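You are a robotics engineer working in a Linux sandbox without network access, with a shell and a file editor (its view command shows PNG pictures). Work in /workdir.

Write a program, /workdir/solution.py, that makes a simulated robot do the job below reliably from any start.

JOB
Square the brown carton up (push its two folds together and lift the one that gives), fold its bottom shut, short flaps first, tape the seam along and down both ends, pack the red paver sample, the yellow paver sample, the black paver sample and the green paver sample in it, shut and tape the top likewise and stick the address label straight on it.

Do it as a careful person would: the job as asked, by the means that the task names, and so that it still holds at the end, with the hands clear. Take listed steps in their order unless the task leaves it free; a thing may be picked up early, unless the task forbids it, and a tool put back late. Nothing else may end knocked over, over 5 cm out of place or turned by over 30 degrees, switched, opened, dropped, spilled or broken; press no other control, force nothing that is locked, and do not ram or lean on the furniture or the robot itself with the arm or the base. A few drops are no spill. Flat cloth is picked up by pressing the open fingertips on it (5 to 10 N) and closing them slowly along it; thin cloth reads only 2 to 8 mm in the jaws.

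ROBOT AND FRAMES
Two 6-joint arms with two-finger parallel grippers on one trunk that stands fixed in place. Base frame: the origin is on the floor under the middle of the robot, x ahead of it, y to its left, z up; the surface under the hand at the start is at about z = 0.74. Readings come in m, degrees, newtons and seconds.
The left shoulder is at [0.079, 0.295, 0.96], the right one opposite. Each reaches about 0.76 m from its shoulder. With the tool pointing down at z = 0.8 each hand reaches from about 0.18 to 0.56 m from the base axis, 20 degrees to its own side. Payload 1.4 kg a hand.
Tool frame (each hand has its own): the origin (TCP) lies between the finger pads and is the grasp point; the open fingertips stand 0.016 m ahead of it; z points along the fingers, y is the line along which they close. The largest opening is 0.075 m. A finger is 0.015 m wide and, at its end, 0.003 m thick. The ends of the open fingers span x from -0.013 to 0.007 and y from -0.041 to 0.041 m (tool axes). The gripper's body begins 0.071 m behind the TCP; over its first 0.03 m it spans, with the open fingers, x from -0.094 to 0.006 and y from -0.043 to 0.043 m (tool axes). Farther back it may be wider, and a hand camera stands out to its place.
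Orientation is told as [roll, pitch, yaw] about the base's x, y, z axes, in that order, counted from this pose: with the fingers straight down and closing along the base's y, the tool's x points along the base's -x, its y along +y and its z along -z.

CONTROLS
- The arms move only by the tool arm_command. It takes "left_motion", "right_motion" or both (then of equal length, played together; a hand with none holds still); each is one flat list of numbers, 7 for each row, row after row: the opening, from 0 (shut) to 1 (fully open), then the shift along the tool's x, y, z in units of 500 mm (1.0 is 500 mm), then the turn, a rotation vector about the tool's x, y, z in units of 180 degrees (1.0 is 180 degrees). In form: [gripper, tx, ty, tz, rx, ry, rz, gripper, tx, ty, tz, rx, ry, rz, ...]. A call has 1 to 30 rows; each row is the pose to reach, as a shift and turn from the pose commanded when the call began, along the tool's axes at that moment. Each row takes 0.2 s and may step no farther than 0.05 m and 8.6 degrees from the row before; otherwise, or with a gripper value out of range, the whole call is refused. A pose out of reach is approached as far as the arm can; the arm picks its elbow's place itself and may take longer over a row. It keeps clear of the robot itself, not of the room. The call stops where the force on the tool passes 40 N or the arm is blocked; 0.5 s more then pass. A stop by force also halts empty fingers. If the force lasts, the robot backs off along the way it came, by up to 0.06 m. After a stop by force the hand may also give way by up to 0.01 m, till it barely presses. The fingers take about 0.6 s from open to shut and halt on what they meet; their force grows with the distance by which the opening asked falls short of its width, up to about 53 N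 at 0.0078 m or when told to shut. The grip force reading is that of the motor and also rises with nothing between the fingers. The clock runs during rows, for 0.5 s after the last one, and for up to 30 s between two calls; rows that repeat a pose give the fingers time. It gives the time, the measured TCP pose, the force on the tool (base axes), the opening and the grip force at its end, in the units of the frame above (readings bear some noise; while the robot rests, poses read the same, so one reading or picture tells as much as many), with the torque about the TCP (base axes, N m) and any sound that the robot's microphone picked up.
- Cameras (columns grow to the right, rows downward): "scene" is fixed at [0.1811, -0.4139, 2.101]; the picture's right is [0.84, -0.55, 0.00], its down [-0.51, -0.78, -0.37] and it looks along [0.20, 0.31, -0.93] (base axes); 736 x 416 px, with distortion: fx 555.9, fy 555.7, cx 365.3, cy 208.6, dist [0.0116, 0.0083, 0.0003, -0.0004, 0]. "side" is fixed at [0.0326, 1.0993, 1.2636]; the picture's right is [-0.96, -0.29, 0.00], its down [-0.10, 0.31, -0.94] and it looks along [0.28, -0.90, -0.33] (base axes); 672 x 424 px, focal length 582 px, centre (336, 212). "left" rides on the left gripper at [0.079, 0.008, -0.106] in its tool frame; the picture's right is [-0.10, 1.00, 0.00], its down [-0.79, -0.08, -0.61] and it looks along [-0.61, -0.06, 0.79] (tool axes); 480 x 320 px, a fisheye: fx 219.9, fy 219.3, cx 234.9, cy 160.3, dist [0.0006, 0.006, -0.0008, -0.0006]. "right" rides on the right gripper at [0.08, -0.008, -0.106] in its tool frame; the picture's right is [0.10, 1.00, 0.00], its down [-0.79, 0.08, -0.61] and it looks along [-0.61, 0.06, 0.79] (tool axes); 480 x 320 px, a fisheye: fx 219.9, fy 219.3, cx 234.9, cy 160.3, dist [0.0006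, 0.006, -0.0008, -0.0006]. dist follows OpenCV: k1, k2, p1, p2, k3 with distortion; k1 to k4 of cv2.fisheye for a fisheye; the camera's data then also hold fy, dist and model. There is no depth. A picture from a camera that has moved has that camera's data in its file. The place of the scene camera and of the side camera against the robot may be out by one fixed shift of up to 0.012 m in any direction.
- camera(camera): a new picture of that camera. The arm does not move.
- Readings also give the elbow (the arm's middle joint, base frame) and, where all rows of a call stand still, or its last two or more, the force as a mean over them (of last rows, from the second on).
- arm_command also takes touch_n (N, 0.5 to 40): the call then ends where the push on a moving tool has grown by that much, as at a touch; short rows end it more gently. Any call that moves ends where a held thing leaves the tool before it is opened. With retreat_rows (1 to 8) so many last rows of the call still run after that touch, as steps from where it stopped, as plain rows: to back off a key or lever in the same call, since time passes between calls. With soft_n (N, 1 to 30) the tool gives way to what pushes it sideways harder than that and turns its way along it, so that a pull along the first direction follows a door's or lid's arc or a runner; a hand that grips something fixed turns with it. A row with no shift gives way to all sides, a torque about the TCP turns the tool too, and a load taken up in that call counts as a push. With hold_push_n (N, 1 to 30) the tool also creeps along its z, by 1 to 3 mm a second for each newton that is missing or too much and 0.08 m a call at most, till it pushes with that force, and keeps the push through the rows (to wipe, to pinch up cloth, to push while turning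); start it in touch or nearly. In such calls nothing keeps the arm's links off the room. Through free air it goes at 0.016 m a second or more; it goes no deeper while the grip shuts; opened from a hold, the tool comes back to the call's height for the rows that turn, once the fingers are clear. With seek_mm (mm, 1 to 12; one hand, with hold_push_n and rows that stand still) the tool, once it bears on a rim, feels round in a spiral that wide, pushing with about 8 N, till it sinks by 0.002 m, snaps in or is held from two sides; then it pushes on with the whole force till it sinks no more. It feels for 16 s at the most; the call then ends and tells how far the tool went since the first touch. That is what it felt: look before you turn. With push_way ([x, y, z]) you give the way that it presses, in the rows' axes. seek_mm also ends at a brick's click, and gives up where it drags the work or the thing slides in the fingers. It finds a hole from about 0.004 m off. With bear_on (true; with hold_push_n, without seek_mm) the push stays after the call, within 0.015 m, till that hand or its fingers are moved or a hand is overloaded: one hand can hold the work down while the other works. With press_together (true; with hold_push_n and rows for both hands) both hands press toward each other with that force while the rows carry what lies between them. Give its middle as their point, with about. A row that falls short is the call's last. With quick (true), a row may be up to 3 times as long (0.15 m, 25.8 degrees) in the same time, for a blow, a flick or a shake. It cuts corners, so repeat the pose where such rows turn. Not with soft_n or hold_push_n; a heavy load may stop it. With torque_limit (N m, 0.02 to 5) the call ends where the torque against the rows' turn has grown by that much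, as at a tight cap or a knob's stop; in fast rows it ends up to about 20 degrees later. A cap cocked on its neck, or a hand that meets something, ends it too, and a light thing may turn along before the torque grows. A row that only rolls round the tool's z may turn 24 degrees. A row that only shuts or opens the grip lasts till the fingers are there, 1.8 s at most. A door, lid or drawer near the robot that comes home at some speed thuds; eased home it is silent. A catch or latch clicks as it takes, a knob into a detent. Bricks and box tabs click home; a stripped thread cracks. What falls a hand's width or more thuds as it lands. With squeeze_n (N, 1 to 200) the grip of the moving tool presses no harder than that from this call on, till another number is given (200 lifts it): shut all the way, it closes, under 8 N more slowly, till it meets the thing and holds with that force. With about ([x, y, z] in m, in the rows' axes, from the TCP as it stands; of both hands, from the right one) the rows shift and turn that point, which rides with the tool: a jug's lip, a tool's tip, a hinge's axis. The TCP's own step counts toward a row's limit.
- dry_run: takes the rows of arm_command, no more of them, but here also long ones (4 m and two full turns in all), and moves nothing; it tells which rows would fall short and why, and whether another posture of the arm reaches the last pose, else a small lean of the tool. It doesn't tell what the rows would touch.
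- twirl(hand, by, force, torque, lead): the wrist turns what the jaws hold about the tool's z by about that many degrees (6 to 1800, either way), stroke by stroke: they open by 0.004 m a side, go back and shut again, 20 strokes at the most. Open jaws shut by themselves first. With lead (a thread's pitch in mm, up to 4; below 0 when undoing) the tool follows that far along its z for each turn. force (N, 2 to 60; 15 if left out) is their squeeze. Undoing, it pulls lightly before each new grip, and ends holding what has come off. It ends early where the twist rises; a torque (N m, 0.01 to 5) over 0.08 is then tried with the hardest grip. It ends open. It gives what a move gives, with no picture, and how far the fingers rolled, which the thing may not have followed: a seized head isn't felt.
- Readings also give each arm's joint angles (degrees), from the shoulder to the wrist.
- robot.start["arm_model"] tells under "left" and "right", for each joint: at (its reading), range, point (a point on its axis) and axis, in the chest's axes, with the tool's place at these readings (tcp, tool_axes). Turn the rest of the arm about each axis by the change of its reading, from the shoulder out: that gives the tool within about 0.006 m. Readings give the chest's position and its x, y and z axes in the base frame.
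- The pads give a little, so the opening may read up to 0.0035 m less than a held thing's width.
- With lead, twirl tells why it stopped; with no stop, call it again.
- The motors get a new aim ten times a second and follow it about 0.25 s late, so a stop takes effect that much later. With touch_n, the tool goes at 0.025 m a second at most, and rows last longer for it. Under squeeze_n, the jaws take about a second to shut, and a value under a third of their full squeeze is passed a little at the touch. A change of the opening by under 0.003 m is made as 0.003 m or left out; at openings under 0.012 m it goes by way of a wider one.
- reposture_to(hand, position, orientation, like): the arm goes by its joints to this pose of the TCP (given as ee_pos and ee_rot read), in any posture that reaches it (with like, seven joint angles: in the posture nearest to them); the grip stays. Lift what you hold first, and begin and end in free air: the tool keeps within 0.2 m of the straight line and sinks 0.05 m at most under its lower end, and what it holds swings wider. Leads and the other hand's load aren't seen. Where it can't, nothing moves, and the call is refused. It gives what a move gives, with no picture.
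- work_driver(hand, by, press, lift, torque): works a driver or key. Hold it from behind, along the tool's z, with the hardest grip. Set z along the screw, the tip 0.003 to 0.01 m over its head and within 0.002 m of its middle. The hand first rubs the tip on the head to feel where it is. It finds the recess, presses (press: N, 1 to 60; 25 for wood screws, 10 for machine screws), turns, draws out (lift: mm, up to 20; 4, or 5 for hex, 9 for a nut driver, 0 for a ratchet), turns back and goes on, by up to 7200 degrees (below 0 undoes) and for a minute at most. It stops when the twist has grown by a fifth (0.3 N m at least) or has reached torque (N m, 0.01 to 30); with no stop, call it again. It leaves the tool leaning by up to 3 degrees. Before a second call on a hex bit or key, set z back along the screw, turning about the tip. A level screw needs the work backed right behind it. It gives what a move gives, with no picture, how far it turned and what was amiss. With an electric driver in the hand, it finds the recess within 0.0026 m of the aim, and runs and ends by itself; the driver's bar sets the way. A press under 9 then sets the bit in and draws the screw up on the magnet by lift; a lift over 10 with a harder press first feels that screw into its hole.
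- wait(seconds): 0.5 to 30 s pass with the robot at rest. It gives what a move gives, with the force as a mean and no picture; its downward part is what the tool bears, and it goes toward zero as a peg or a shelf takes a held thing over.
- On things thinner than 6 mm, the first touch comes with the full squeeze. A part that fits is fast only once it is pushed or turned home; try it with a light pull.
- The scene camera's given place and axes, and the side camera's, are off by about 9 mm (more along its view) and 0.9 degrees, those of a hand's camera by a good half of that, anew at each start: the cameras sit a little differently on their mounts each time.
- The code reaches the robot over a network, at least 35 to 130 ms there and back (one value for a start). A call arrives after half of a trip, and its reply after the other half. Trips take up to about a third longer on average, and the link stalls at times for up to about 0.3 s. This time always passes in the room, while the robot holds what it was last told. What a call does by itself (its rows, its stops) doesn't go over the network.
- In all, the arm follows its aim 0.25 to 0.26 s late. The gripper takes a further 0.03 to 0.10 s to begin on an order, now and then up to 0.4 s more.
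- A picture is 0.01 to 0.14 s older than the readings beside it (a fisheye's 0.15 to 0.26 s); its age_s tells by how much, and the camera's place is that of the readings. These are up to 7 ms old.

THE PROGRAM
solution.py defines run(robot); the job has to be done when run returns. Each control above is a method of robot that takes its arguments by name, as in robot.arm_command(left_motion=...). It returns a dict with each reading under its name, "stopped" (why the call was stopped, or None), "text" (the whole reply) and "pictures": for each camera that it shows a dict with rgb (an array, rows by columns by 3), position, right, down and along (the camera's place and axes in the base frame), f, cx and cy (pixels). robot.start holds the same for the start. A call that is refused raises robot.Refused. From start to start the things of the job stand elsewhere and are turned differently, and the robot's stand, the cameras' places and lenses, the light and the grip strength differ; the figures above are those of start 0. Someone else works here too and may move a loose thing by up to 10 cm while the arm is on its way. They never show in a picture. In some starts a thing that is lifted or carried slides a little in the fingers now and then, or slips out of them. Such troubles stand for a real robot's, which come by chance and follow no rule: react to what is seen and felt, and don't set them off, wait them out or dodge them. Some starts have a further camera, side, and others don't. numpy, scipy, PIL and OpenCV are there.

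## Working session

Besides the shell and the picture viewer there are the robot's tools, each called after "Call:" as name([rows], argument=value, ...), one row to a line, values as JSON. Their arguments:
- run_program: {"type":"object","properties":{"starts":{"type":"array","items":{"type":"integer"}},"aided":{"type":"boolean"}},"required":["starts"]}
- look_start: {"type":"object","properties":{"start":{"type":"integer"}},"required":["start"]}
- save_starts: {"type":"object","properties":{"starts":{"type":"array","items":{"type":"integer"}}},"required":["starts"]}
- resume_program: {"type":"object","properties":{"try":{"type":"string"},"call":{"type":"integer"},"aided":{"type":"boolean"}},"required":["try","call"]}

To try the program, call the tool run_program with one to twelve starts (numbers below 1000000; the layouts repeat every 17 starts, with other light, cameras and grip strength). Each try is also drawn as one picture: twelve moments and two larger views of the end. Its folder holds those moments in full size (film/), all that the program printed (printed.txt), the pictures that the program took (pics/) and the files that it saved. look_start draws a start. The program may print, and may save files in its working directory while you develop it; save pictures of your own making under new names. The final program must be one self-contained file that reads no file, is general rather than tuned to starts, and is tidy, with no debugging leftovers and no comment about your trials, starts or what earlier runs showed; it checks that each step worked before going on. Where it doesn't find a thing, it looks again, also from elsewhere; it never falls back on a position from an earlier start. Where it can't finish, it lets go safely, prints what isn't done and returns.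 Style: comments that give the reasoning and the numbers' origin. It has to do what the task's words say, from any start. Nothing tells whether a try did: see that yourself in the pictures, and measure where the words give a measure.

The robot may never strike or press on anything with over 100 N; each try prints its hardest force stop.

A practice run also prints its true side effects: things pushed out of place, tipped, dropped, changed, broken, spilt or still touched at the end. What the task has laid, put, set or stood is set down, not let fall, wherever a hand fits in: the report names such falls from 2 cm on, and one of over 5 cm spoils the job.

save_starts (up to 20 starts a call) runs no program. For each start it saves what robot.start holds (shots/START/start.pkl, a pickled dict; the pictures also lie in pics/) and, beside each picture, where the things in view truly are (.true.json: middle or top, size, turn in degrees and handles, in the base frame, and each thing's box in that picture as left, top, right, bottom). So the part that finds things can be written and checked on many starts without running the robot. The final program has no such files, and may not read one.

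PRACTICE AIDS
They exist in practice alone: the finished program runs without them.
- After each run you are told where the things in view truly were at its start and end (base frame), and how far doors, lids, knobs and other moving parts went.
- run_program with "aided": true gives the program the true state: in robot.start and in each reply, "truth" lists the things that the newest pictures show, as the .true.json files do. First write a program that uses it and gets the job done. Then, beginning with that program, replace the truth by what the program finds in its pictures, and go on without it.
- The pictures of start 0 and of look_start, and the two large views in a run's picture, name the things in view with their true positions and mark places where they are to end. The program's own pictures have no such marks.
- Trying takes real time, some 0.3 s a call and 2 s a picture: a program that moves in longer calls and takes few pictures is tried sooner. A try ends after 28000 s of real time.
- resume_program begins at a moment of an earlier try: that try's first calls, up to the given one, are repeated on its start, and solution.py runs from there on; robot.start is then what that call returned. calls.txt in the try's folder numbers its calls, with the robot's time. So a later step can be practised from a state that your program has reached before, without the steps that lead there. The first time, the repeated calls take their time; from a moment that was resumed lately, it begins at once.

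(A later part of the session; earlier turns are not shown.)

```bash
cd /workdir; sed -n 470,899p dev/job.py
```

```text
            d, turn = self.at['carton'].gap(self.flat_spot)
            if d < 0.012 and turn < 4 or d < 0.06 and turn < 15 and room > 0.7 - 0.07 * attempt:
                return
            plan, reach = self.edge_grips(way)
            if reach < 2:
                raise Failed('the hands cannot reach two edges of the flat carton')
            way = way[:reach]

            def hands(i, out=0.0, up=0.0, squeeze=0.0, down=0.0, drag=0.0):
                return [pushing(on_edge(a, way[i], spot, style, out).shifted(0, 0, up), squeeze * way[i].R @ spot[1] - down * Z + drag * course(way, i, spot[0]), TIP)
                        for a, (spot, style) in zip(arms, plan)]
            for a, T in zip(arms, hands(0, 0.018, 0.05)):
                self.travel(a, T)
            if not self.find('carton', *arms) or self.at['carton'].gap(way[0])[0] > 0.008:
                continue
            carry = [hands(i, squeeze=4, down=2, drag=2) for i in range(reach)]
            if not rig.both(hands(0, 0.018, 0.006), hands(0, 0.016, 0, 1, 2), hands(0, squeeze=4, down=2), *carry, v=0.06, w=15):
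                rig.both(hands(reach - 1, down=2), hands(reach - 1, 0.014, 0.004), v=0.06)
            rig.both([a.goal.shifted(0, 0, 0.05) for a in arms], v=0.1)
            self.at['carton'] = way[-1]
        raise Failed('cannot slide the flat carton into reach')

    def see_tube(self, F, corner, *arms):
        """Pose and corner angle of the carton that lies on its front wall, whether it is open as thought or has fallen flat."""
        pictures = self.look(*arms)
        flat = search(pictures, 'card', FLAT, yaw_of(F) + np.arange(-25, 26, 5), lambda xy: np.linalg.norm(xy - F.p[:2], axis=-1) < 0.2)
        fits = [fit(pictures, 'card', lying, T, [(angle, 15)]) for T, angle in ((F, corner), (F, 32), (flat, 2))]
        found = max(fits, key=lambda f: f.area)
        if found.share < 0.8:
            raise Failed('the carton is not lying where it should')
        return found.pose, found.values[0]

    def pop(self, force):
        """Push the flat carton's folds together and lift the right one."""
        rig, (L, R) = self.rig, self.rig.arms
        for _ in range(4):
            self.slide_carton()
            left, right = fold_poses(self.at['carton'])
            self.travel(L, left(0.02, 0.06))
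            self.travel(R, right(0.02, 0.06))
            if self.find('carton', L, R):
                break
        F = self.at['carton']
        left, right = fold_poses(F)

        def arc(corner, f=0):
            a = np.radians(corner)
            return right(-0.15 * (1 - np.cos(a)), 0.15 * np.sin(a) - 0.002, f)
        # The left tip has to meet the lower layer, so it is pressed on the table, and it pushes less than the right one, lest it ride up.
        rig.both((left(0.02, 0.004), right(0.02, 0.006)), (left(0.012, down=4), right(0.012, down=2)), (left(0, f=2, down=6), right(0, down=2)),
                 (left(0, f=3, down=10), right(0, f=4, down=2)), v=0.05)
        if not rig.both((left(0, f=6, down=11), right(0, 0.018, 8)), (left(0, f=0.8 * force, down=13), right(0, 0.018, force)), v=0.04):
            rig.both(*[(left(0, f=0.8 * f, down=4 + 0.4 * f), arc(a, f)) for a, f in ((5, 0.7 * force), (15, 12), (20, 7), (30, 5), (50, 3), (70, 2), (90, 2))], v=0.05)
            rig.go(R, arc(70), arc(50), arc(35), v=0.1)
        rig.go(R, R.goal.shifted(F.R @ vec(0.03, 0, 0.03)), R.goal.shifted(F.R @ vec(0.03, 0, 0.08)), v=0.1)
        return self.see_tube(F, 32, R)

    def bend_over(self, F, corner):
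        """Bend the tube well past square: a crease keeps about half of its deepest bend."""
        rig, (L, R) = self.rig, self.rig.arms
        left = fold_poses(F)[0]
        self.box, self.bulk = F, ((-0.115, 0.115 + 0.15 * np.cos(np.radians(corner))), (-0.124, 0.124), (0, 0.005 + 0.15 * np.sin(np.radians(corner))))
        self.at.pop('carton', None)
        L.opening, R.opening = 0, 0.8
        if L.goal.gap(left(0))[0] > 0.02:
            self.travel(L, left(0.035, 0.03), left(0.015, 0.004), left(0, f=2, down=4))
        self.travel(R, vee(F, corner, 0, 0.02, 0.05))
        # Past square, the right hand's weight holds the tube on the table, and the left hand has to make way.
        rig.go(R, vee(F, corner, 0, 0.02, 0.004), *[vee(F, a, up=0.002) for a in np.linspace(corner, 88, 6)], vee(F, 93, 6), vee(F, 99, 10), v=0.08)
        rig.go(L, left(0.004, 0.003), left(0.04, 0.006), left(0.156, 0.17))
        rig.go(R, vee(F, 104, 7), *[vee(F, a, 3) for a in np.linspace(110, 148, 5)], v=0.07)
        rig.go(R, *[vee(F, a, 1) for a in (135, 120, 105)], vee(F, 92, up=0.003), vee(F, 88, 0, 0.02, 0.05), v=0.08)
        self.bulk = ((-0.115, 0.17), (-0.124, 0.124), (0, 0.155))
        self.park(R)
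        return self.see_tube(F, 80, L)

    def square_up(self):
        F, corner = self.at['carton'], 0
        for attempt in range(7):
            if corner < 15:
                self.box, self.at['carton'] = None, F
                F, corner = self.pop(min(25 + 3 * attempt, 31))
            if corner < 15:
                self.rig.go(self.rig.left, self.rig.left.goal.along(0, 0, -0.025), self.rig.left.goal.along(0, 0, -0.025).shifted(0, 0, 0.04), v=0.1)
                continue
            F, corner = self.bend_over(F, corner)
            if corner > 62:
                self.box, self.corner = F, corner
                return
        raise Failed('the carton does not stay open')

    def stand_up(self):
        """Take the upper bottom flap and tip the tube over onto its top flaps, so that the bottom is up."""
        rig, L = self.rig, self.rig.left
        for _ in range(3):
            corner = self.corner
            start = self.box.along(0.075 * np.cos(np.radians(corner)), 0, 0)
            # The near wall stays put when the short flap squares the tube, so that is what goes to the spot.
            end = self.spot.along(0.03 - WIDE * np.cos(np.radians(corner)), 0, 0)
            T = tipping(start, end, 0, 30, 0, 0.008)
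            L.opening = 0.8
            self.travel(L, T.along(0, 0, -0.06), T)
            L.opening = 0.3
            rig.go(L, tipping(start, end, 0, 30, 18), v=0.05)
            L.opening = 0
            rig.go(L, tipping(start, end, 0, 30), v=0.03)
            if L.width > 0.0015:
                break
            rig.grip(L, 0.8)
            rig.go(L, T.along(0, 0, -0.08))
            self.box, self.corner = self.see_tube(self.box, corner, L)
        else:
            raise Failed('cannot get hold of the bottom flap')
        rig.go(L, *[tipping(start, end, tilt, pitch, lift=lift) for tilt, pitch, lift in TIPPING], v=0.1)
        rig.grip(L, 0.4)
        rig.go(L, L.goal.along(0, 0, -0.03).shifted(0, 0, 0.05))
        self.box, self.corner = end.along(WIDE * (np.cos(np.radians(corner)) - 0.3), 0, 0), 72
        self.box_size(BOTTOM + FLAP)

    # ---- Shutting ----

    def on_box(self, T, force=0 * Z, point=TIP):
        return pushing(self.box @ T, self.box.R @ np.asarray(force, float), point)

    def at_flap(self, side, angle, radius, across, R, f=0, off=0.004, brace=0 * Z):
        T, inward = on_flap(side, angle, self.H, radius, across, R, off)
        return self.on_box(T, f * inward + brace)

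    def over_right_wall(self, angle=103, radius=0.042, f=6, off=0.004):
        """One finger of the right hand on the right flap, the other outside the wall, where it can brace the light box."""
        T, inward = on_flap('right', angle, self.H, radius, 0.033, aim(120, 56, 22), off)
        return self.on_box(T.along(0, -0.0375 * self.rig.right.opening, 0), f * inward)

    def pinch_flap(self, side, look):
        """The left hand takes a standing long flap near its left end; look() brings the box's pose up to date."""
        rig, L = self.rig, self.rig.left
        for _ in range(3):
            look()
            L.opening = 0.7
            self.travel(L, self.on_box(pinch(side, 0, self.H, 0.11)), self.on_box(pinch(side, 0, self.H)), skip=('box',))
            rig.grip(L, 0)
            if L.width > 0.0015:
                return
            rig.grip(L, 0.7)
            rig.go(L, self.on_box(pinch(side, 0, self.H, 0.12)))
        raise Failed('the left hand misses the %s flap' % side)

    def fold_right_flap(self):
        """The left hand holds the near flap. The right flap, going in between the long ones, squares the tube."""
        rig, (L, R), H, F, hold = self.rig, self.rig.arms, self.H, self.at_flap, self.over_right_wall

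        def look():
            corner = np.radians(self.see_box({**ALL_UP, 'far': -5 * (H == BOTTOM)}, L, corner=self.corner if H == BOTTOM else 88))
            self.box = self.box.along(-WIDE * np.cos(corner), WIDE * (1 - np.sin(corner)), 0)
        L.opening = 0.7
        self.travel(L, self.on_box(pinch('near', 0, H, 0.12)))
        self.pinch_flap('near', look)
        # Pushed close to the near wall, the flap bends before the tube shears too far.
        push, R.opening = aim(120, 60, 25), 0
        for more in (0, 1, 2):
            self.travel(R, F('right', 0, 0.056, -0.054, push, off=0.04), F('right', 0, 0.056, -0.054, push, off=0.022), v=0.06)
            rig.trim(R)
            way = ((0, 0.056, -0.056, 0), (10, 0.056, -0.056, 2.5), (20, 0.056, -0.054, 5 + more), (35, 0.055, -0.048, 4.5 + more))
            rig.go(R, *[F('right', a, r, y, push, f) for a, r, y, f in way], v=0.04)
            if R.miss < 0.02:
                rig.go(R, F('right', 55, 0.052, -0.04, push, 3.5 + more), F('right', 72, 0.052, -0.036, push, 3.5 + more), v=0.05)
            bent = R.miss < 0.02
            rig.go(R, F('right', 45, 0.055, -0.04, push), F('right', 20 * bent, 0.06, -0.04, push, off=0.018), v=0.1)
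            if bent:
                break
        else:
            raise Failed('the right short flap does not bend')
        R.opening = 0.95
        rig.go(R, hold(20, 0.06, 0, 0.02), hold(30, 0.054, 0, 0.012), v=0.1)
        for more in (0, 1, 2):
            rig.go(R, hold(40, 0.05, 1), hold(60, 0.048, 3 + more), hold(80, 0.045, 4 + more), hold(), v=0.06)
            if R.at.p[2] - R.goal.p[2] < 0.008:
                break
            rig.go(R, hold(60, 0.05, 0), v=0.06)
        else:
            raise Failed('the right short flap jams')
        R.opening = 0.62
        rig.go(R, hold(f=5.5))
        rig.grip(L, 0.3)
        rig.go(L, self.on_box(pinch('near', 0, H, 0.11)), v=0.12)

    def fold_left_flap(self):
        """Crease the left flap against the right hand's brace, in line with it lest the box turn; it springs half way back."""
        rig, (L, R), F = self.rig, self.rig.arms, self.at_flap
        push, held, L.opening = aim(-14, 54, 80), R.goal, 0
        rig.go(L, F('left', 0, 0.11, 0.02, push, off=0.035), v=0.12)
        for more in (0, 1, 2):
            self.see_box({**ALL_UP, 'right': 105})
            rig.go(L, F('left', 0, 0.057, 0.03, push, off=0.03), F('left', 0, 0.057, 0.03, push, off=0.018), v=0.1)
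            rig.trim(L)
            for a, r, f in ((10, 0.057, 2.5), (22, 0.057, 5), (36, 0.056, 5), (55, 0.052, 4), (80, 0.046, 4.5), (107, 0.042, 6)):
                brace = (f + more) * max(np.cos(np.radians(a)), 0) * self.box.R[:, 0]
                rig.both((F('left', a, r, 0.03, push, f + more), pushing(held, -held.bears[0] - brace, TIP)), v=0.04)
                if L.miss > 0.02:
                    break
            else:
                rig.go(L, *[F('left', a, 0.045, 0.03, push) for a in (80, 55)], F('left', 50, 0.045, 0.03, push).shifted(0, 0, 0.07), v=0.1)
                return
            rig.both((F('left', 0, 0.06, 0.03, push, off=0.035), held), v=0.08)
        raise Failed('the left short flap does not bend')

    def fold_short_flaps(self):
        self.fold_right_flap()
        self.fold_left_flap()

    def fold_long_flaps(self):
        rig, (L, R), H, P, hold = self.rig, self.rig.arms, self.H, self.on_box, self.over_right_wall
        L.opening = 0.45
        rig.go(L, P(fork(H, 0, 0.11)), v=0.12)
        self.see_box({**ALL_UP, 'right': 105, 'left': 55}, L)
        rig.go(L, P(fork(H, 0, 0.10)), P(fork(H, 0, 0.055)), v=0.08)
        rig.grip(L, 0.17)
        rig.go(L, P(fork(H, 0, 0.02), -2 * Z), P(fork(H, 0), -5 * Z), v=0.05)
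        if L.miss > 0.02:
            raise Failed('the left short flap does not go down')
        rig.go(L, P(fork(H, 25), -6 * Z), P(fork(H, 48), -7 * Z), w=15)
        if L.miss > 0.025:
            raise Failed('the near flap jams')

        def near(angle, f=0, off=0.004):
            """A flat hand meets the flap with the tip's rough corner, so it can press straight down and leave the light box in place."""
            return P(on_flap('near', angle, H, 0.054, 0.045, aim(112, 40), off)[0], (0, 0.2 * f, -f))
        R.opening = 0.85
        rig.go(R, hold(85, 0.045, 0), hold(85, 0.045, 0).shifted(0, 0, 0.03), P(tip_at((0.085, 0.02, H + 0.1), aim(115, 45, 6))), v=0.12)
        R.opening = 0
        rig.both((P(fork(H, 52, 0.002), -8 * Z), near(45).shifted(0, 0, 0.06)), (P(fork(H, 64, 0.008), -9 * Z), near(50, off=0.025)), v=0.12, w=15)
        rig.trim(R)
        rig.both((P(fork(H, 64, 0.008), -9 * Z), near(55)), (P(fork(H, 66, 0.009), -7 * Z), near(58, 6)), (P(fork(H, 70, 0.013), -3 * Z), near(67, 9)), v=0.04)
        # The least rub would drag the box, so the outer finger moves well off before the left hand leaves.
        L.opening = 0.38
        out = fork(H, 68, 0.016).along(0, -0.008, 0)
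        rig.go(L, P(out), P(out.along(0, 0, -0.07)), P(fork(H, 45, 0.03).along(0, 0, -0.09)), v=0.06)
        rig.go(R, near(80, 10), near(92, 13), v=0.04)
        if R.miss > 0.018:
            raise Failed('the near flap does not go down')

        def far(angle, radius=0.05, f=0):
            return P(pinch('far', angle, H, radius), -f * Z, 0 * Z)
        L.opening = 0.7
        rig.go(L, L.goal.shifted(0, 0, 0.04), far(0, 0.12), v=0.12)
        self.see_box({'far': -3}, L)
        rig.go(L, far(0, 0.11), far(0), v=0.12)
        rig.grip(L, 0)
        if L.width < 0.0015:
            raise Failed('the left hand missed the far flap')
        rig.go(L, *[far(a, f=3) for a in (10, 30, 50, 70)], w=18)
        if L.miss > 0.025:
            raise Failed('the far flap jams')
        rig.go(L, far(50), far(37))
        rig.grip(L, 0.3)
        rig.go(L, far(37, 0.11))
        L.opening = 0.6

        def astride(y, rise, sideways=0, f=0):
            return P(straddle(H, y, rise), vec(0, -sideways, -f))
        rig.go(L, astride(0.022, 0.085), astride(0.022, 0.055), v=0.1)
        rig.go(L, astride(0.018, 0.042, 1.5, 2), astride(0.004, 0.025, 2.5, 6), astride(0, 0.01, 1, 9), astride(0, 0, 0, 12), v=0.04)
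        rig.move({R: R.line(R.goal.along(0, 0, -0.08), v=0.1), L: L.line(astride(0, 0, 0, 17))})
        if abs(L.at.p[2] - L.goal.p[2]) > 0.015:
            raise Failed('the long flaps do not lie flat')
        self.box_size(H + 0.006)
        self.holding_down = L

    def shut(self):
        self.fold_short_flaps()
        self.fold_long_flaps()

    # ---- Taping ----

    def tape(self):
        rig, (L, R), H = self.rig, self.rig.arms, self.H
        grip = ROLLER.inv() @ self.take(R, 'gun', lambda: (GRIP_B, 0.7, 1))

        def gun(x, z, lean, fx=0.0, fz=0.0):
            return self.on_box(Pose((x, 0, H + z), rot(Y, -lean) @ GUN_UP) @ grip, (fx, 0, fz), grip.inv().p)

        def lay(*poses):
            rig.heard = ''
            rig.go(R, *poses, v=0.04)
            return 'rip' in rig.heard
        self.travel(R, gun(0.165, -0.034, 3))
        self.see_box({}, R)
        rig.go(R, gun(0.145, -0.034, 3), v=0.05)
        rig.trim(R)
        laid = [lay(gun(0.127, -0.034, 3), gun(0.124, -0.034, 3, -5.5), gun(0.124, -0.01, 3, -5.5, 0.5))]
        laid += [lay(gun(0.123, 0.002, 5, -4, 1), gun(0.12, 0.011, 8, -2, 0.5), gun(0.111, 0.015, 10, -1, -2), gun(0.1, 0.013, 15, -0.5, -7), gun(0.02, 0.013, 15, -0.5, -7))]
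        rig.go(L, Pose(L.goal.p, L.goal.R), L.goal.along(0, 0, -0.05), v=0.08)
        self.holding_down = None
        steady = tip_at((-0.09, 0.063, H + 0.005), aim(-45, 22, -85))
        if H == BOTTOM:     # the empty box would slide from the roller at the last wall
            L.opening = 0
            self.travel(L, self.on_box(steady.shifted(0, 0, 0.03)), self.on_box(steady), self.on_box(steady, -12 * Z), v=0.05)
        else:
            self.park(L)
        laid += [lay(gun(0, 0.013, 20, -0.5, -6.5), gun(-0.1, 0.013, 36, -0.5, -6.5))]
        rig.go(R, gun(-0.108, 0.014, 37, 0, -1), gun(-0.132, 0.012, 40), gun(-0.134, -0.016, 45), v=0.04)
        laid += [lay(gun(-0.124, -0.016, 45, 2), gun(-0.122, -0.016, 45, 6), gun(-0.122, -0.04, 46, 6, -0.3))]
        rig.heard = ''
        rig.go(R, gun(-0.135, -0.04, 46), v=0.05)
        if H == BOTTOM:
            rig.go(L, self.on_box(steady), self.on_box(steady.shifted(0, 0.05, 0.03)), v=0.1)
            self.park(L)
        rig.go(R, gun(-0.22, -0.03, 40), v=0.05)
        cut = 'snap' in rig.heard
        rig.go(R, gun(-0.22, 0.05, 36), v=0.1)
        self.put(R, self.gun_spot)
        self.taped = laid, cut

    # ---- Turning over ----

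    def turn_over(self):
        """Between two fingertips below its centre of mass the box swings over by its own weight."""
        rig, (L, R) = self.rig, self.rig.arms

        def tips(B, z, out=0.0, f=0.0):
            return [pushing(B @ tip_at((s * (0.116 + out), 0.003, z), R3), B.R @ vec(-s * f, 0, 0), TIP) for s, R3 in ((-1, aim(12, 50, -95)), (1, aim(135, 40, 50)))]
        self.see_box({}, L)
        L.opening = R.opening = 0
        for arm, T in zip(rig.arms, tips(self.box, 0.093, 0.03)):
            self.travel(arm, T)
        B, end = self.box, self.spot
        rig.both(tips(B, 0.093, 0.015))
        rig.trim(L, R)
        rig.both(tips(B, 0.093, 0.002), tips(B, 0.093, 0, 8), v=0.04)
        rig.both(tips(B, 0.14, 0, 8), v=0.03)
        rig.call('wait', seconds=2)
        rig.both(tips(end, 0.14, 0, 8), v=0.06, w=15)
        rig.both(tips(end, 0.078, 0, 8), v=0.04)
        rig.both(tips(end, 0.078), tips(end, 0.08, 0.03), v=0.05)
        self.box, self.H = end, TOP
        self.box_size(TOP + FLAP)
        self.park(R)
        self.travel(L, in_box(end, 1, 0, 0.25, 0, 46).shifted(end.R @ vec(-0.1, 0, 0)))
        self.see_box(ALL_UP, L)

    # ---- Packing ----

    def pack(self, name):
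        rig, L = self.rig, self.rig.left
        layer, side = divmod(PAVERS.index(name), 2)
        side, dips = 1 - 2 * side, (52, 60, 68)
        self.find(name)
        for _ in range(3):
            if self.paver_grip(L, name, dips)[2] < 0.15:
                self.move_paver(name, placed(self.box, outline((-LONG, LONG), (-WIDE, WIDE)) + (0, 0, 0, 0.04)))
        grip = self.take(L, name, lambda: self.paver_grip(L, name, dips))
        held_dip = np.degrees(np.arcsin(-grip.R[2, 2]))
        dip = min(held_dip, 56)
        low = 0.036 + 0.035 * layer + 0.035 * np.sin(np.radians(held_dip - dip))

        def at(y, z, tilt=0, dip=dip):
            return in_box(self.box, side, y, z, tilt, dip)
        self.travel(L, at(0, 0.225, 0, 46))
        self.see_box(ALL_UP)
        rig.go(L, at(0, 0.215, 0, 46), v=0.08)
        rig.trim(L)
        rig.go(L, at(0, 0.17, 0, 50), at(0.005, 0.135, 3), at(0.036, low + 0.04, 16), v=0.08)
        rig.trim(L)
        rig.go(L, at(0.036, low, 16), v=0.05)
        self.release(L, 0.7)
        del self.at[name]
        rig.go(L, at(0.03, low + 0.04, 16), at(0.005, 0.135, 3), at(0, 0.17, 0, 50), at(0, 0.225, 0, 46), v=0.1)

    # ---- The label ----

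    def label(self):
        rig, (L, R), P = self.rig, self.rig.arms, self.on_box
        H = TOP + 0.002
        self.park(R)
        self.see_box({})
        L.opening = 0.4
        self.find('label')
        for _ in range(4):
            def at(x, up=0.0):
                return self.at['label'] @ tip_at((x, 0, 0.075 + up), aim(0, dip, roll))

            def easy(style):
                poses = [self.at['label'] @ tip_at((x, 0, z), aim(0, *style)) for x, z in ((-0.075, 0.085), (-0.038, 0.075))]
                return ease(L, poses, self.blocks('label'), 12, 0.012) - style[0] / 100 + style[1] / 1000
            dip, roll = best([(d, r) for d in (28, 36, 44, 52) for r in (90, -90)], easy)[0]
            self.travel(L, at(-0.08, 0.015))
            if self.find('label', L):
                break
        rig.go(L, at(-0.07, 0.003), v=0.05)
        rig.trim(L)
        rig.go(L, at(-0.038), v=0.05)
        rig.trim(L)
        rig.grip(L, 0, rows=5)
        rig.go(L, at(-0.038, 0.015), at(-0.05, 0.04), v=0.03)
        rig.go(L, at(-0.10, 0.10), v=0.06)
        L.carried = np.array([(0, 0, z, 0.04) for z in (0.04, 0.08)])

        def hanging(h):
            """The hand h over the top, so placed that the label's free end stays on its mark."""
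            return P(tip_at((0.058 - np.sqrt(0.097 ** 2 - min(h, 0.064) ** 2), 0.032, H + h), aim(0, 28, roll)))

        def dab(x, up=0.0, f=0.0):
            return P(tip_at((x, 0.028, H + 0.002 + up), aim(130, 55, 15)), -f * Z)
        self.travel(L, hanging(0.11))
        R.opening = 0
        self.travel(R, dab(0.11, 0.08))
        rig.go(L, hanging(0.075), v=0.06)
        rig.trim(L)
        rig.go(L, *[hanging(h) for h in (0.064, 0.055, 0.045, 0.03, 0.018, 0.006)], v=0.03)
        L.carried = np.zeros((0, 4))
        for x in (0.045, 0.015, -0.015, -0.045):
            rig.go(R, dab(x, 0.02), dab(x), dab(x, f=7), v=0.06)
            if x == 0.015:
                rig.grip(L, 0.12)
                rig.go(L, hanging(0.009).shifted(self.box.R @ vec(-0.035, 0, 0)), v=0.02)
                rig.go(L, L.goal.along(0, 0, -0.07).shifted(0, 0, 0.03))
            rig.go(R, dab(x), dab(x, 0.02), v=0.06)
        rig.go(R, dab(0.0, 0.08))

    def tidy(self):
        L, R = self.rig.arms
        self.park(L)
        self.carrying(self.move_gun, self.gun_home)
        self.park(R)

    def steps(self):
        return [('look the table over', self.survey), ('make room', self.make_room), ('square the carton up', self.square_up),
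                ('stand it bottom up', self.stand_up), ('fold the bottom shut', self.shut), ('tape the bottom', self.tape),
                ('turn the carton upright', self.turn_over), *[('pack the %s paver' % name, lambda name=name: self.carrying(self.pack, name)) for name in PAVERS],
                ('fold the top shut', self.shut), ('tape the top', self.tape), ('stick the label on', self.label), ('put the tape gun back', self.tidy)]
```

```bash
cd /workdir; cat dev/core.py
```

```text
import re
from reg import *

PARK = vec(-75, 5, 90, 70, 90, 0)
SURVEY = {'left': [[-45, 12, 124, 49, 53, 52], [1, 39, 83, 58, 50, 63], [9, -11, 144, 18, 77, 111], [38, 5, 118, 35, 115, 50], [27, 22, 91, 52, 109, 26], [19, 42, 51, 81, 119, 41], [26, 12, 130, -9, 110, -83], [13, 34, 70, 73, 65, -105], [4, 44, 67, 78, 55, -88]],
          'right': [[-47, 17, 116, 41, 49, 42], [0, 7, 128, 36, 51, 86], [36, 19, 78, 82, 117, 49], [24, 25, 73, 62, 104, 33], [12, 33, 63, 71, 59, -37], [41, 0, 136, 21, 124, -109], [20, 0, 141, -2, 95, -107], [0, 35, 70, 71, 60, -112], [-20, 34, 81, 80, 75, -102]]}
FLEX = vec(0, 0.05, 0.05, 0.27, 0.1, 0.1)
PLAY = vec(0.16, 0.07, 0.07, 0.07, 0.07, 0.07)
DRAG = vec(0.35, 0.7, 0.8, 1.4, 1.2, 1.3)
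STIFF = vec(80, 80, 80, 10, 10, 10)
TIP = vec(-0.003, 0, 0.014)
MARKS = np.array([[3.5, -40.1, 15.1], [3.5, 40.1, 15.1], [3.3, -62.3, -70.8], [4.0, 63.4, -63.2]]) / 1000


class Failed(Exception):
    pass


class Upset(Failed):
    pass


def weight_torque(kin, q, masses):
    T, P, A = kin.frames(q)
    tau = np.zeros(6)
    for j, m, c in masses(T, P):
        d = c - P[:j + 1]
        tau[:j + 1] += 9.81 * m * (A[:j + 1, 1] * d[:, 0] - A[:j + 1, 0] * d[:, 1])
    return tau


def link_masses(T, P):
    return ((1, 1.2, (P[1] + P[2]) / 2), (2, 0.9, (P[2] + P[3]) / 2), (3, 0.45, (P[3] + P[4]) / 2),
            (4, 0.4, P[4]), (5, 0.7, T @ vec(-0.044, 0, -0.09)))


def pushing(T, force, point):
    T = Pose(T.p, T.R)
    T.bears = (-np.asarray(force, float), point)
    return T


def steps(a, b, v=0.2, w=35, least=1):
    d, ang = a.gap(b)
    fa, fb = getattr(a, 'bears', None), getattr(b, 'bears', None)
    point = (fb or fa or (0, 0 * Z))[1]
    fa, fb = (f[0] if f else 0 * Z for f in (fa, fb))
    n = max(int(max(d / (v * 0.2), ang / (w * 0.2), np.linalg.norm(fb - fa) / 3)) + 1, least)
    return [pushing(a.toward(b, t), -fa - t * (fb - fa), point) for t in np.arange(1, n + 1) / n]


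def through(start, poses, v=0.2, w=35):
    out = []
    for T in poses:
        out += steps(out[-1] if out else start, T, v, w)
    return out


class Arm:
    def __init__(self, side, reading):
        self.side, self.kin = side, Kinematics(side)
        self.offset, self.base, self.mount = np.zeros(6), Pose(), None
        self.opening = 1.0
        self.load, self.carried = (0.0, 0 * Z), np.zeros((0, 4))
        self.bias, self.lead = np.zeros(6), np.zeros(6)
        self.read(reading)
        self.cmd, self.first, self.unsure = self.motor, self.q, True
        self.goal = self.at

    def read(self, r):
        s = self.side
        if s + '_ee_pos' in r:
            self.motor = Pose(r[s + '_ee_pos'], rpy_to_R(r[s + '_ee_rot']))
            q = self.kin.inverse(self.motor)
            rough = np.array(r[s + '_joint angles'])[[0, 1, 3, 4, 5, 6]]
            self.q = rough if q is None or np.abs(q - rough).max() > 0.3 else (q + rough) / 2
            self.force, self.torque = np.array(r[s + '_ft_force']), np.array(r[s + '_ft_torque'])
            self.width, self.squeeze = r[s + '_grip_width'], r[s + '_grasp_force']

    def load_torque(self, q, push=None):
        T, P, A = self.kin.frames(q)
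        tau = np.zeros(6)
        for force, point in ((-9.81 * self.load[0] * Z, self.load[1]), push or (0 * Z, 0 * Z)):
            tau += (np.cross(T @ point - P, force) * A).sum(1)
        return tau

    def bend(self, q):
        return self.offset + FLEX * (weight_torque(self.kin, q, link_masses) + self.load_torque(q))

    def pose_of(self, q):
        return self.base @ self.kin.forward(q + self.bend(q))

    @property
    def at(self):
        return self.pose_of(self.q)

    @property
    def miss(self):
        return self.at.gap(self.goal)[0]

    def joints_for(self, T):
        q = self.kin.inverse(self.base.inv() @ T)
        return None if q is None else q - self.bend(q)

    def margin(self, T):
        q = self.kin.inverse(self.base.inv() @ T)
        if q is None:
            return -99.0
        q = q - self.offset
        return min((q - self.kin.LOW).min(), (self.kin.HIGH - q).min(), q[2] - 22)

    def climb(self, T):
        """How far the soft joints lift the fingertip (m) for each newton that acts on it along x, y and z."""
        tool, P, A = self.kin.frames(self.kin.inverse(self.base.inv() @ T))
        J = np.cross(A, tool @ TIP - P)
        return (J[:, 2] / STIFF) @ J

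    def line(self, *poses, v=0.2, w=35):
        return through(self.goal, poses, v, w)

    def swing(self, T, v=0.2, w=35, start=None):
        q0, q1 = self.joints_for(start or self.goal), self.joints_for(T)
        if q1 is None:
            raise Failed('the %s hand cannot reach %s' % (self.side, T))
        P = [self.pose_of(q0 + (q1 - q0) * t) for t in np.linspace(0, 1, 9)]
        d, ang = np.max([a.gap(b) for a, b in zip(P, P[1:])], 0) * 8
        n = int(max(d / (v * 0.2), ang / (w * 0.2))) + 1
        return [self.pose_of(q0 + (q1 - q0) * (i + 1) / n) for i in range(n)]

    def motor_rows(self, path, rest):
        """Poses to command so that the hand truly follows the path."""
        last = self.joints_for(self.goal)
        rows = []
        for T in path + [path[-1]] * rest:
            q = self.joints_for(T)
            if q is None:
                raise Failed('the %s hand cannot reach %s' % (self.side, T))
            if last is not None:
                self.lead = np.clip(self.lead + 3 * (q - last), -DRAG, DRAG)
            if rest and len(rows) == len(path) + rest - 1:
                self.lead = np.zeros(6)
            last = q
            q = q + self.lead + self.bias - np.degrees(self.load_torque(q, getattr(T, 'bears', None)) / STIFF)
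            q = np.clip(q, np.maximum(self.kin.LOW + 0.3, [-999, -999, 17, -999, -999, -999]), self.kin.HIGH - 0.3)
            rows.append(self.kin.forward(q))
        return rows


class Rig:
    def __init__(self, robot):
        self.robot = robot
        self.left, self.right = Arm('left', robot.start), Arm('right', robot.start)
        self.arms = (self.left, self.right)
        self.scene_pose = None
        self.heard = ''

    def other(self, arm):
        return self.left if arm is self.right else self.right

    def call(self, name, **kw):
        r = getattr(self.robot, name)(**kw)
        self.heard += str(r.get('heard') or '')
        for a in self.arms:
            a.read(r)
        return r

    def send(self, rows, **kw):
        """Play motor poses, 30 rows a call; the reason if the robot stopped them."""
        while True:
            fine = {a: [a.cmd] for a in rows}
            for row in zip(*rows.values()):
                d, ang = np.max([p[-1].gap(T) for p, T in zip(fine.values(), row)], 0)
                k = int(max(d / 0.048, ang / 8.3)) + 1
                for p, T in zip(fine.values(), row):
                    p += [p[-1].toward(T, j / k) for j in range(1, k + 1)]
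            total = len(p) - 1
            size = -(-total // -(-total // 30))
            motion = {}
            for a, p in fine.items():
                D = [a.cmd.inv() @ T for T in p[1:size + 1]]
                motion[a.side + '_motion'] = [float(x) for T in D for x in (a.opening, *(T.p / 0.5), *(rotvec(T.R) / np.pi))]
            reply = self.call('arm_command', **motion, **kw)
            stop, short = reply['stopped'], re.search(r'(left|right) hand out of reach.*?row (\d+).*?short by ([\d.]+) m', reply['text'])
            if short and not stop:      # such a row is the call's last, and its command ends somewhere on its way
                row = int(short.group(2))
                for a, p in fine.items():
                    left_over = float(short.group(3)) / (p[row].gap(p[row - 1])[0] + 1e-6) * (a.side == short.group(1))
                    a.cmd, a.goal, a.lead, a.unsure = p[row].toward(p[row - 1], min(left_over, 1)), a.at, np.zeros(6), True
                return short.group(0)
            if not stop:
                for a, p in fine.items():
                    a.cmd = p[size]
                if size == total:
                    return None
                rows = {a: p[size + 1:] for a, p in fine.items()}
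                continue
            # Any stop sets the commands of both hands to where the hands are.
            row = re.search(r'row (\d+)', stop)
            row = min(int(row.group(1)), size) if row else size
            idle = {a: a.cmd for a in self.arms if a not in rows}
            for a in self.arms:
                a.cmd = a.motor
            if 'left the tool' in stop and not any(a.load[0] for a in rows):     # a flap leaves the fingers often
                rows = {a: p[row:] for a, p in fine.items()}
                rows.update({a: [T] * (total + 1 - row) for a, T in idle.items()})
                continue
            for a, p in fine.items():
                if "row's line" in stop:
                    line = [S.toward(T, t) for S, T in zip(p, p[1:row + 1]) for t in np.linspace(0, 1, 11)]
                    a.cmd, a.unsure = min(line, key=lambda T: np.linalg.norm(T.p - a.motor.p)), True
                a.goal, a.lead = a.at, np.zeros(6)
            for a, T in idle.items():
                if "row's line" in stop and T.gap(a.cmd)[0] > 0.008:
                    self.send({a: [T] * 2})
                else:
                    a.goal = a.at
            return stop

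    def move(self, paths, rest=2, **kw):
        n = max(len(p) for p in paths.values())
        stop = self.send({a: a.motor_rows(list(p) + [p[-1]] * (n - len(p)), rest) for a, p in paths.items()}, **kw)
        if not stop:
            for a, p in paths.items():
                a.goal = p[-1]
        for a in paths:
            if a.load[0] and (a.width < 0.012 or 'left the tool' in (stop or '')):
                raise Upset('the %s hand lost its load' % a.side)
        return stop

    def go(self, arm, *poses, v=0.2, w=35, **kw):
        return self.move({arm: arm.line(*poses, v=v, w=w)}, **kw)

    def both(self, *pairs, v=0.2, w=35, **kw):
        """Both hands pass their poses, given as (left, right), at the same moments."""
        paths = {a: [a.goal] for a in self.arms}
        for pair in pairs:
            n = max(len(steps(p[-1], T, v, w)) for p, T in zip(paths.values(), pair))
            for p, T in zip(paths.values(), pair):
                p += steps(p[-1], T, v, w, n)
        return self.move({a: p[1:] for a, p in paths.items()}, **kw)

    def jump(self, arm, T, **kw):
        return self.move({arm: arm.swing(T)}, **kw)

    def grip(self, arm, opening, rows=3, **kw):
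        arm.opening = opening
        return self.move({arm: [arm.goal] * rows}, rest=0, **kw)

    def trim(self, *arms, tol=0.0015, tries=2):
        """Take out what friction and load left between the goal and the hand (free air only)."""
        for _ in range(tries):
            off = [a for a in arms if a.miss > tol or a.at.gap(a.goal)[1] > 1.0]
            if not off:
                return
            for a in off:
                e = a.joints_for(a.goal) - a.q
                a.lead = np.clip(4 * e, -DRAG, DRAG)
                a.bias += e - np.clip(e, -DRAG, DRAG)
            self.move({a: [a.goal] * 2 for a in off})

    def resync(self, arm):
        """Commands are relative; where the last one is not known exactly, an absolute one (in free air) makes it known."""
        if not arm.unsure:
            return
        q = arm.joints_for(arm.goal) - np.degrees(arm.load_torque(arm.q) / STIFF)
        T = arm.kin.forward(q)
        try:
            self.call('reposture_to', hand=arm.side, position=T.p.tolist(), orientation=[float(x) for x in R_to_rpy(T.R)], like=np.insert(q, 2, 0).tolist())
        except self.robot.Refused:
            return
        arm.cmd, arm.bias, arm.lead, arm.unsure = T, np.zeros(6), np.zeros(6), False

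    def look(self, camera):
        p = Picture(self.call('camera', camera=camera)['pictures'][camera])
        for a in self.arms:
            if a.side == camera:
                p.q, p.lag = a.q, np.tanh((a.q - a.kin.inverse(a.cmd)) / 0.3)
                if a.mount is None:
                    a.mount = a.motor.inv() @ p.pose
                p.pose = a.pose_of(a.q + PLAY * p.lag) @ a.mount
        if camera == 'scene' and self.scene_pose:
            p.pose = self.scene_pose
        return p

    def park(self, *arms):
        self.move({a: a.swing(a.pose_of(PARK)) for a in arms or self.arms})


def finger_marks(pictures):
    """Pixels of the two fingertips and the fingers' two outer corners; the hand stays put in its own pictures."""
    g = np.percentile(np.array([p.rgb.max(-1) for p in pictures], np.float32), 85, axis=0)
    g = cv2.resize(g.astype(np.float32), None, fx=4, fy=4, interpolation=cv2.INTER_CUBIC)
    dark, light = np.median(g[1080:1200, 760:1160]), np.median(g[200:400, 500:1400])
    n, lab = cv2.connectedComponents((g < 0.55 * dark + 0.45 * light).astype(np.uint8))
    hand = lab == np.bincount(lab[1080:1200, 760:1160].ravel(), minlength=n)[1:].argmax() + 1
    v, u = np.nonzero(hand[:1100])
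    marks = []
    for side, dv, du in ((-1, 1, 0), (1, 1, 0), (-1, 0, 1), (1, 0, 1)):
        half = (u - 940) * side > 0
        s = (-dv * v + du * side * u)[half]
        top = s > s.max() - 4
        marks.append((u[half][top].mean(), v[half][top].mean()))
    return (np.array(marks) + 0.5) / 4 - 0.5


def level_hit(T, rays, z=TABLE):
    d = rays @ T.R.T
    return (T.p + d * ((z - T.p[2]) / d[:, 2])[:, None])[:, :2]


def calibrate(rig, scene, shots):
    """Fit the scene camera's pose and each arm's joint zeros, base and camera mount to the pictures."""
    grid = Grid()
    ref = texture(scene, grid)[0]
    given = scene.pose
    mounts = {a: a.mount for a in rig.arms}
    marks = {a: shots[a][0].local_rays(finger_marks(shots[a])) for a in rig.arms}
    spread = np.r_[[0.009] * 3, [0.012] * 3, np.tile(np.r_[0.008, 0.015, 0.015, [0.04] * 3, [0.006] * 3, [0.008] * 3, 0.012, 0.012, 0.006, 0.004, 0.006], 2)]

    def apply(z):
        x = z * spread
        for a, y in zip(rig.arms, (x[6:23], x[23:])):
            a.offset, a.mount = np.degrees(y[:6]), nudged(mounts[a], y[6:12])
            a.base = Pose().turned(X, np.degrees(y[15]), a.kin.base).turned(Y, np.degrees(y[16]) - 0.5, a.kin.base).shifted(y[12:15])
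            # The hand's axes are read degrees off, its place only millimetres: so the likeliest base undoes the joints' shift.
            a.base = a.base.shifted(a.kin.forward(a.first).p - a.kin.forward(a.first + a.offset).p)
        return nudged(given, x[:6])

    def camera_pose(a, p):
        return a.pose_of(p.q + PLAY * p.lag) @ a.mount

    def misses(z):
        S = apply(z)
        return [level_hit(camera_pose(a, p), rays) - level_hit(S, seen) for a, p, rays, seen in pairs]

    def residual(z):
        out = [m.ravel() / 0.006 for m in misses(z)]
        for a in rig.arms:
            d = a.mount.inv() @ (MARKS if a is rig.right else MARKS[[1, 0, 3, 2]] * [1, -1, 1])
            out.append((d / np.linalg.norm(d, axis=1)[:, None] - marks[a]).ravel() / 0.002)
        return np.concatenate(out + [z])

    z = np.zeros(len(spread))
    for final in (False, True):
        scene.pose = apply(z)
        ref = texture(scene, grid)[0]
        pairs = []
        for a in rig.arms:
            for p in shots[a]:
                found = locate(p, ref, grid, camera_pose(a, p), final)
                if found and len(found[1]) >= 20:
                    pick = np.random.default_rng(0).permutation(len(found[1]))[:60]
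                    pairs.append((a, p, p.local_rays(found[1][pick]), scene.local_rays(scene.project(found[2][pick]))))
        for _ in range(3):
            z = least_squares(residual, z, max_nfev=4, loss='soft_l1', f_scale=2.0).x
            rms = np.array([np.sqrt((m ** 2).mean()) for m in misses(z)])
            if rms.max() < 0.003:
                break
            pairs.pop(rms.argmax())
    rig.scene_pose = scene.pose = apply(z)
    for a in rig.arms:
        a.goal = a.pose_of(a.kin.inverse(a.cmd))
        for p in shots[a]:
            p.pose = camera_pose(a, p)
    return min(sum(p[0] is a for p in pairs) for a in rig.arms)
```

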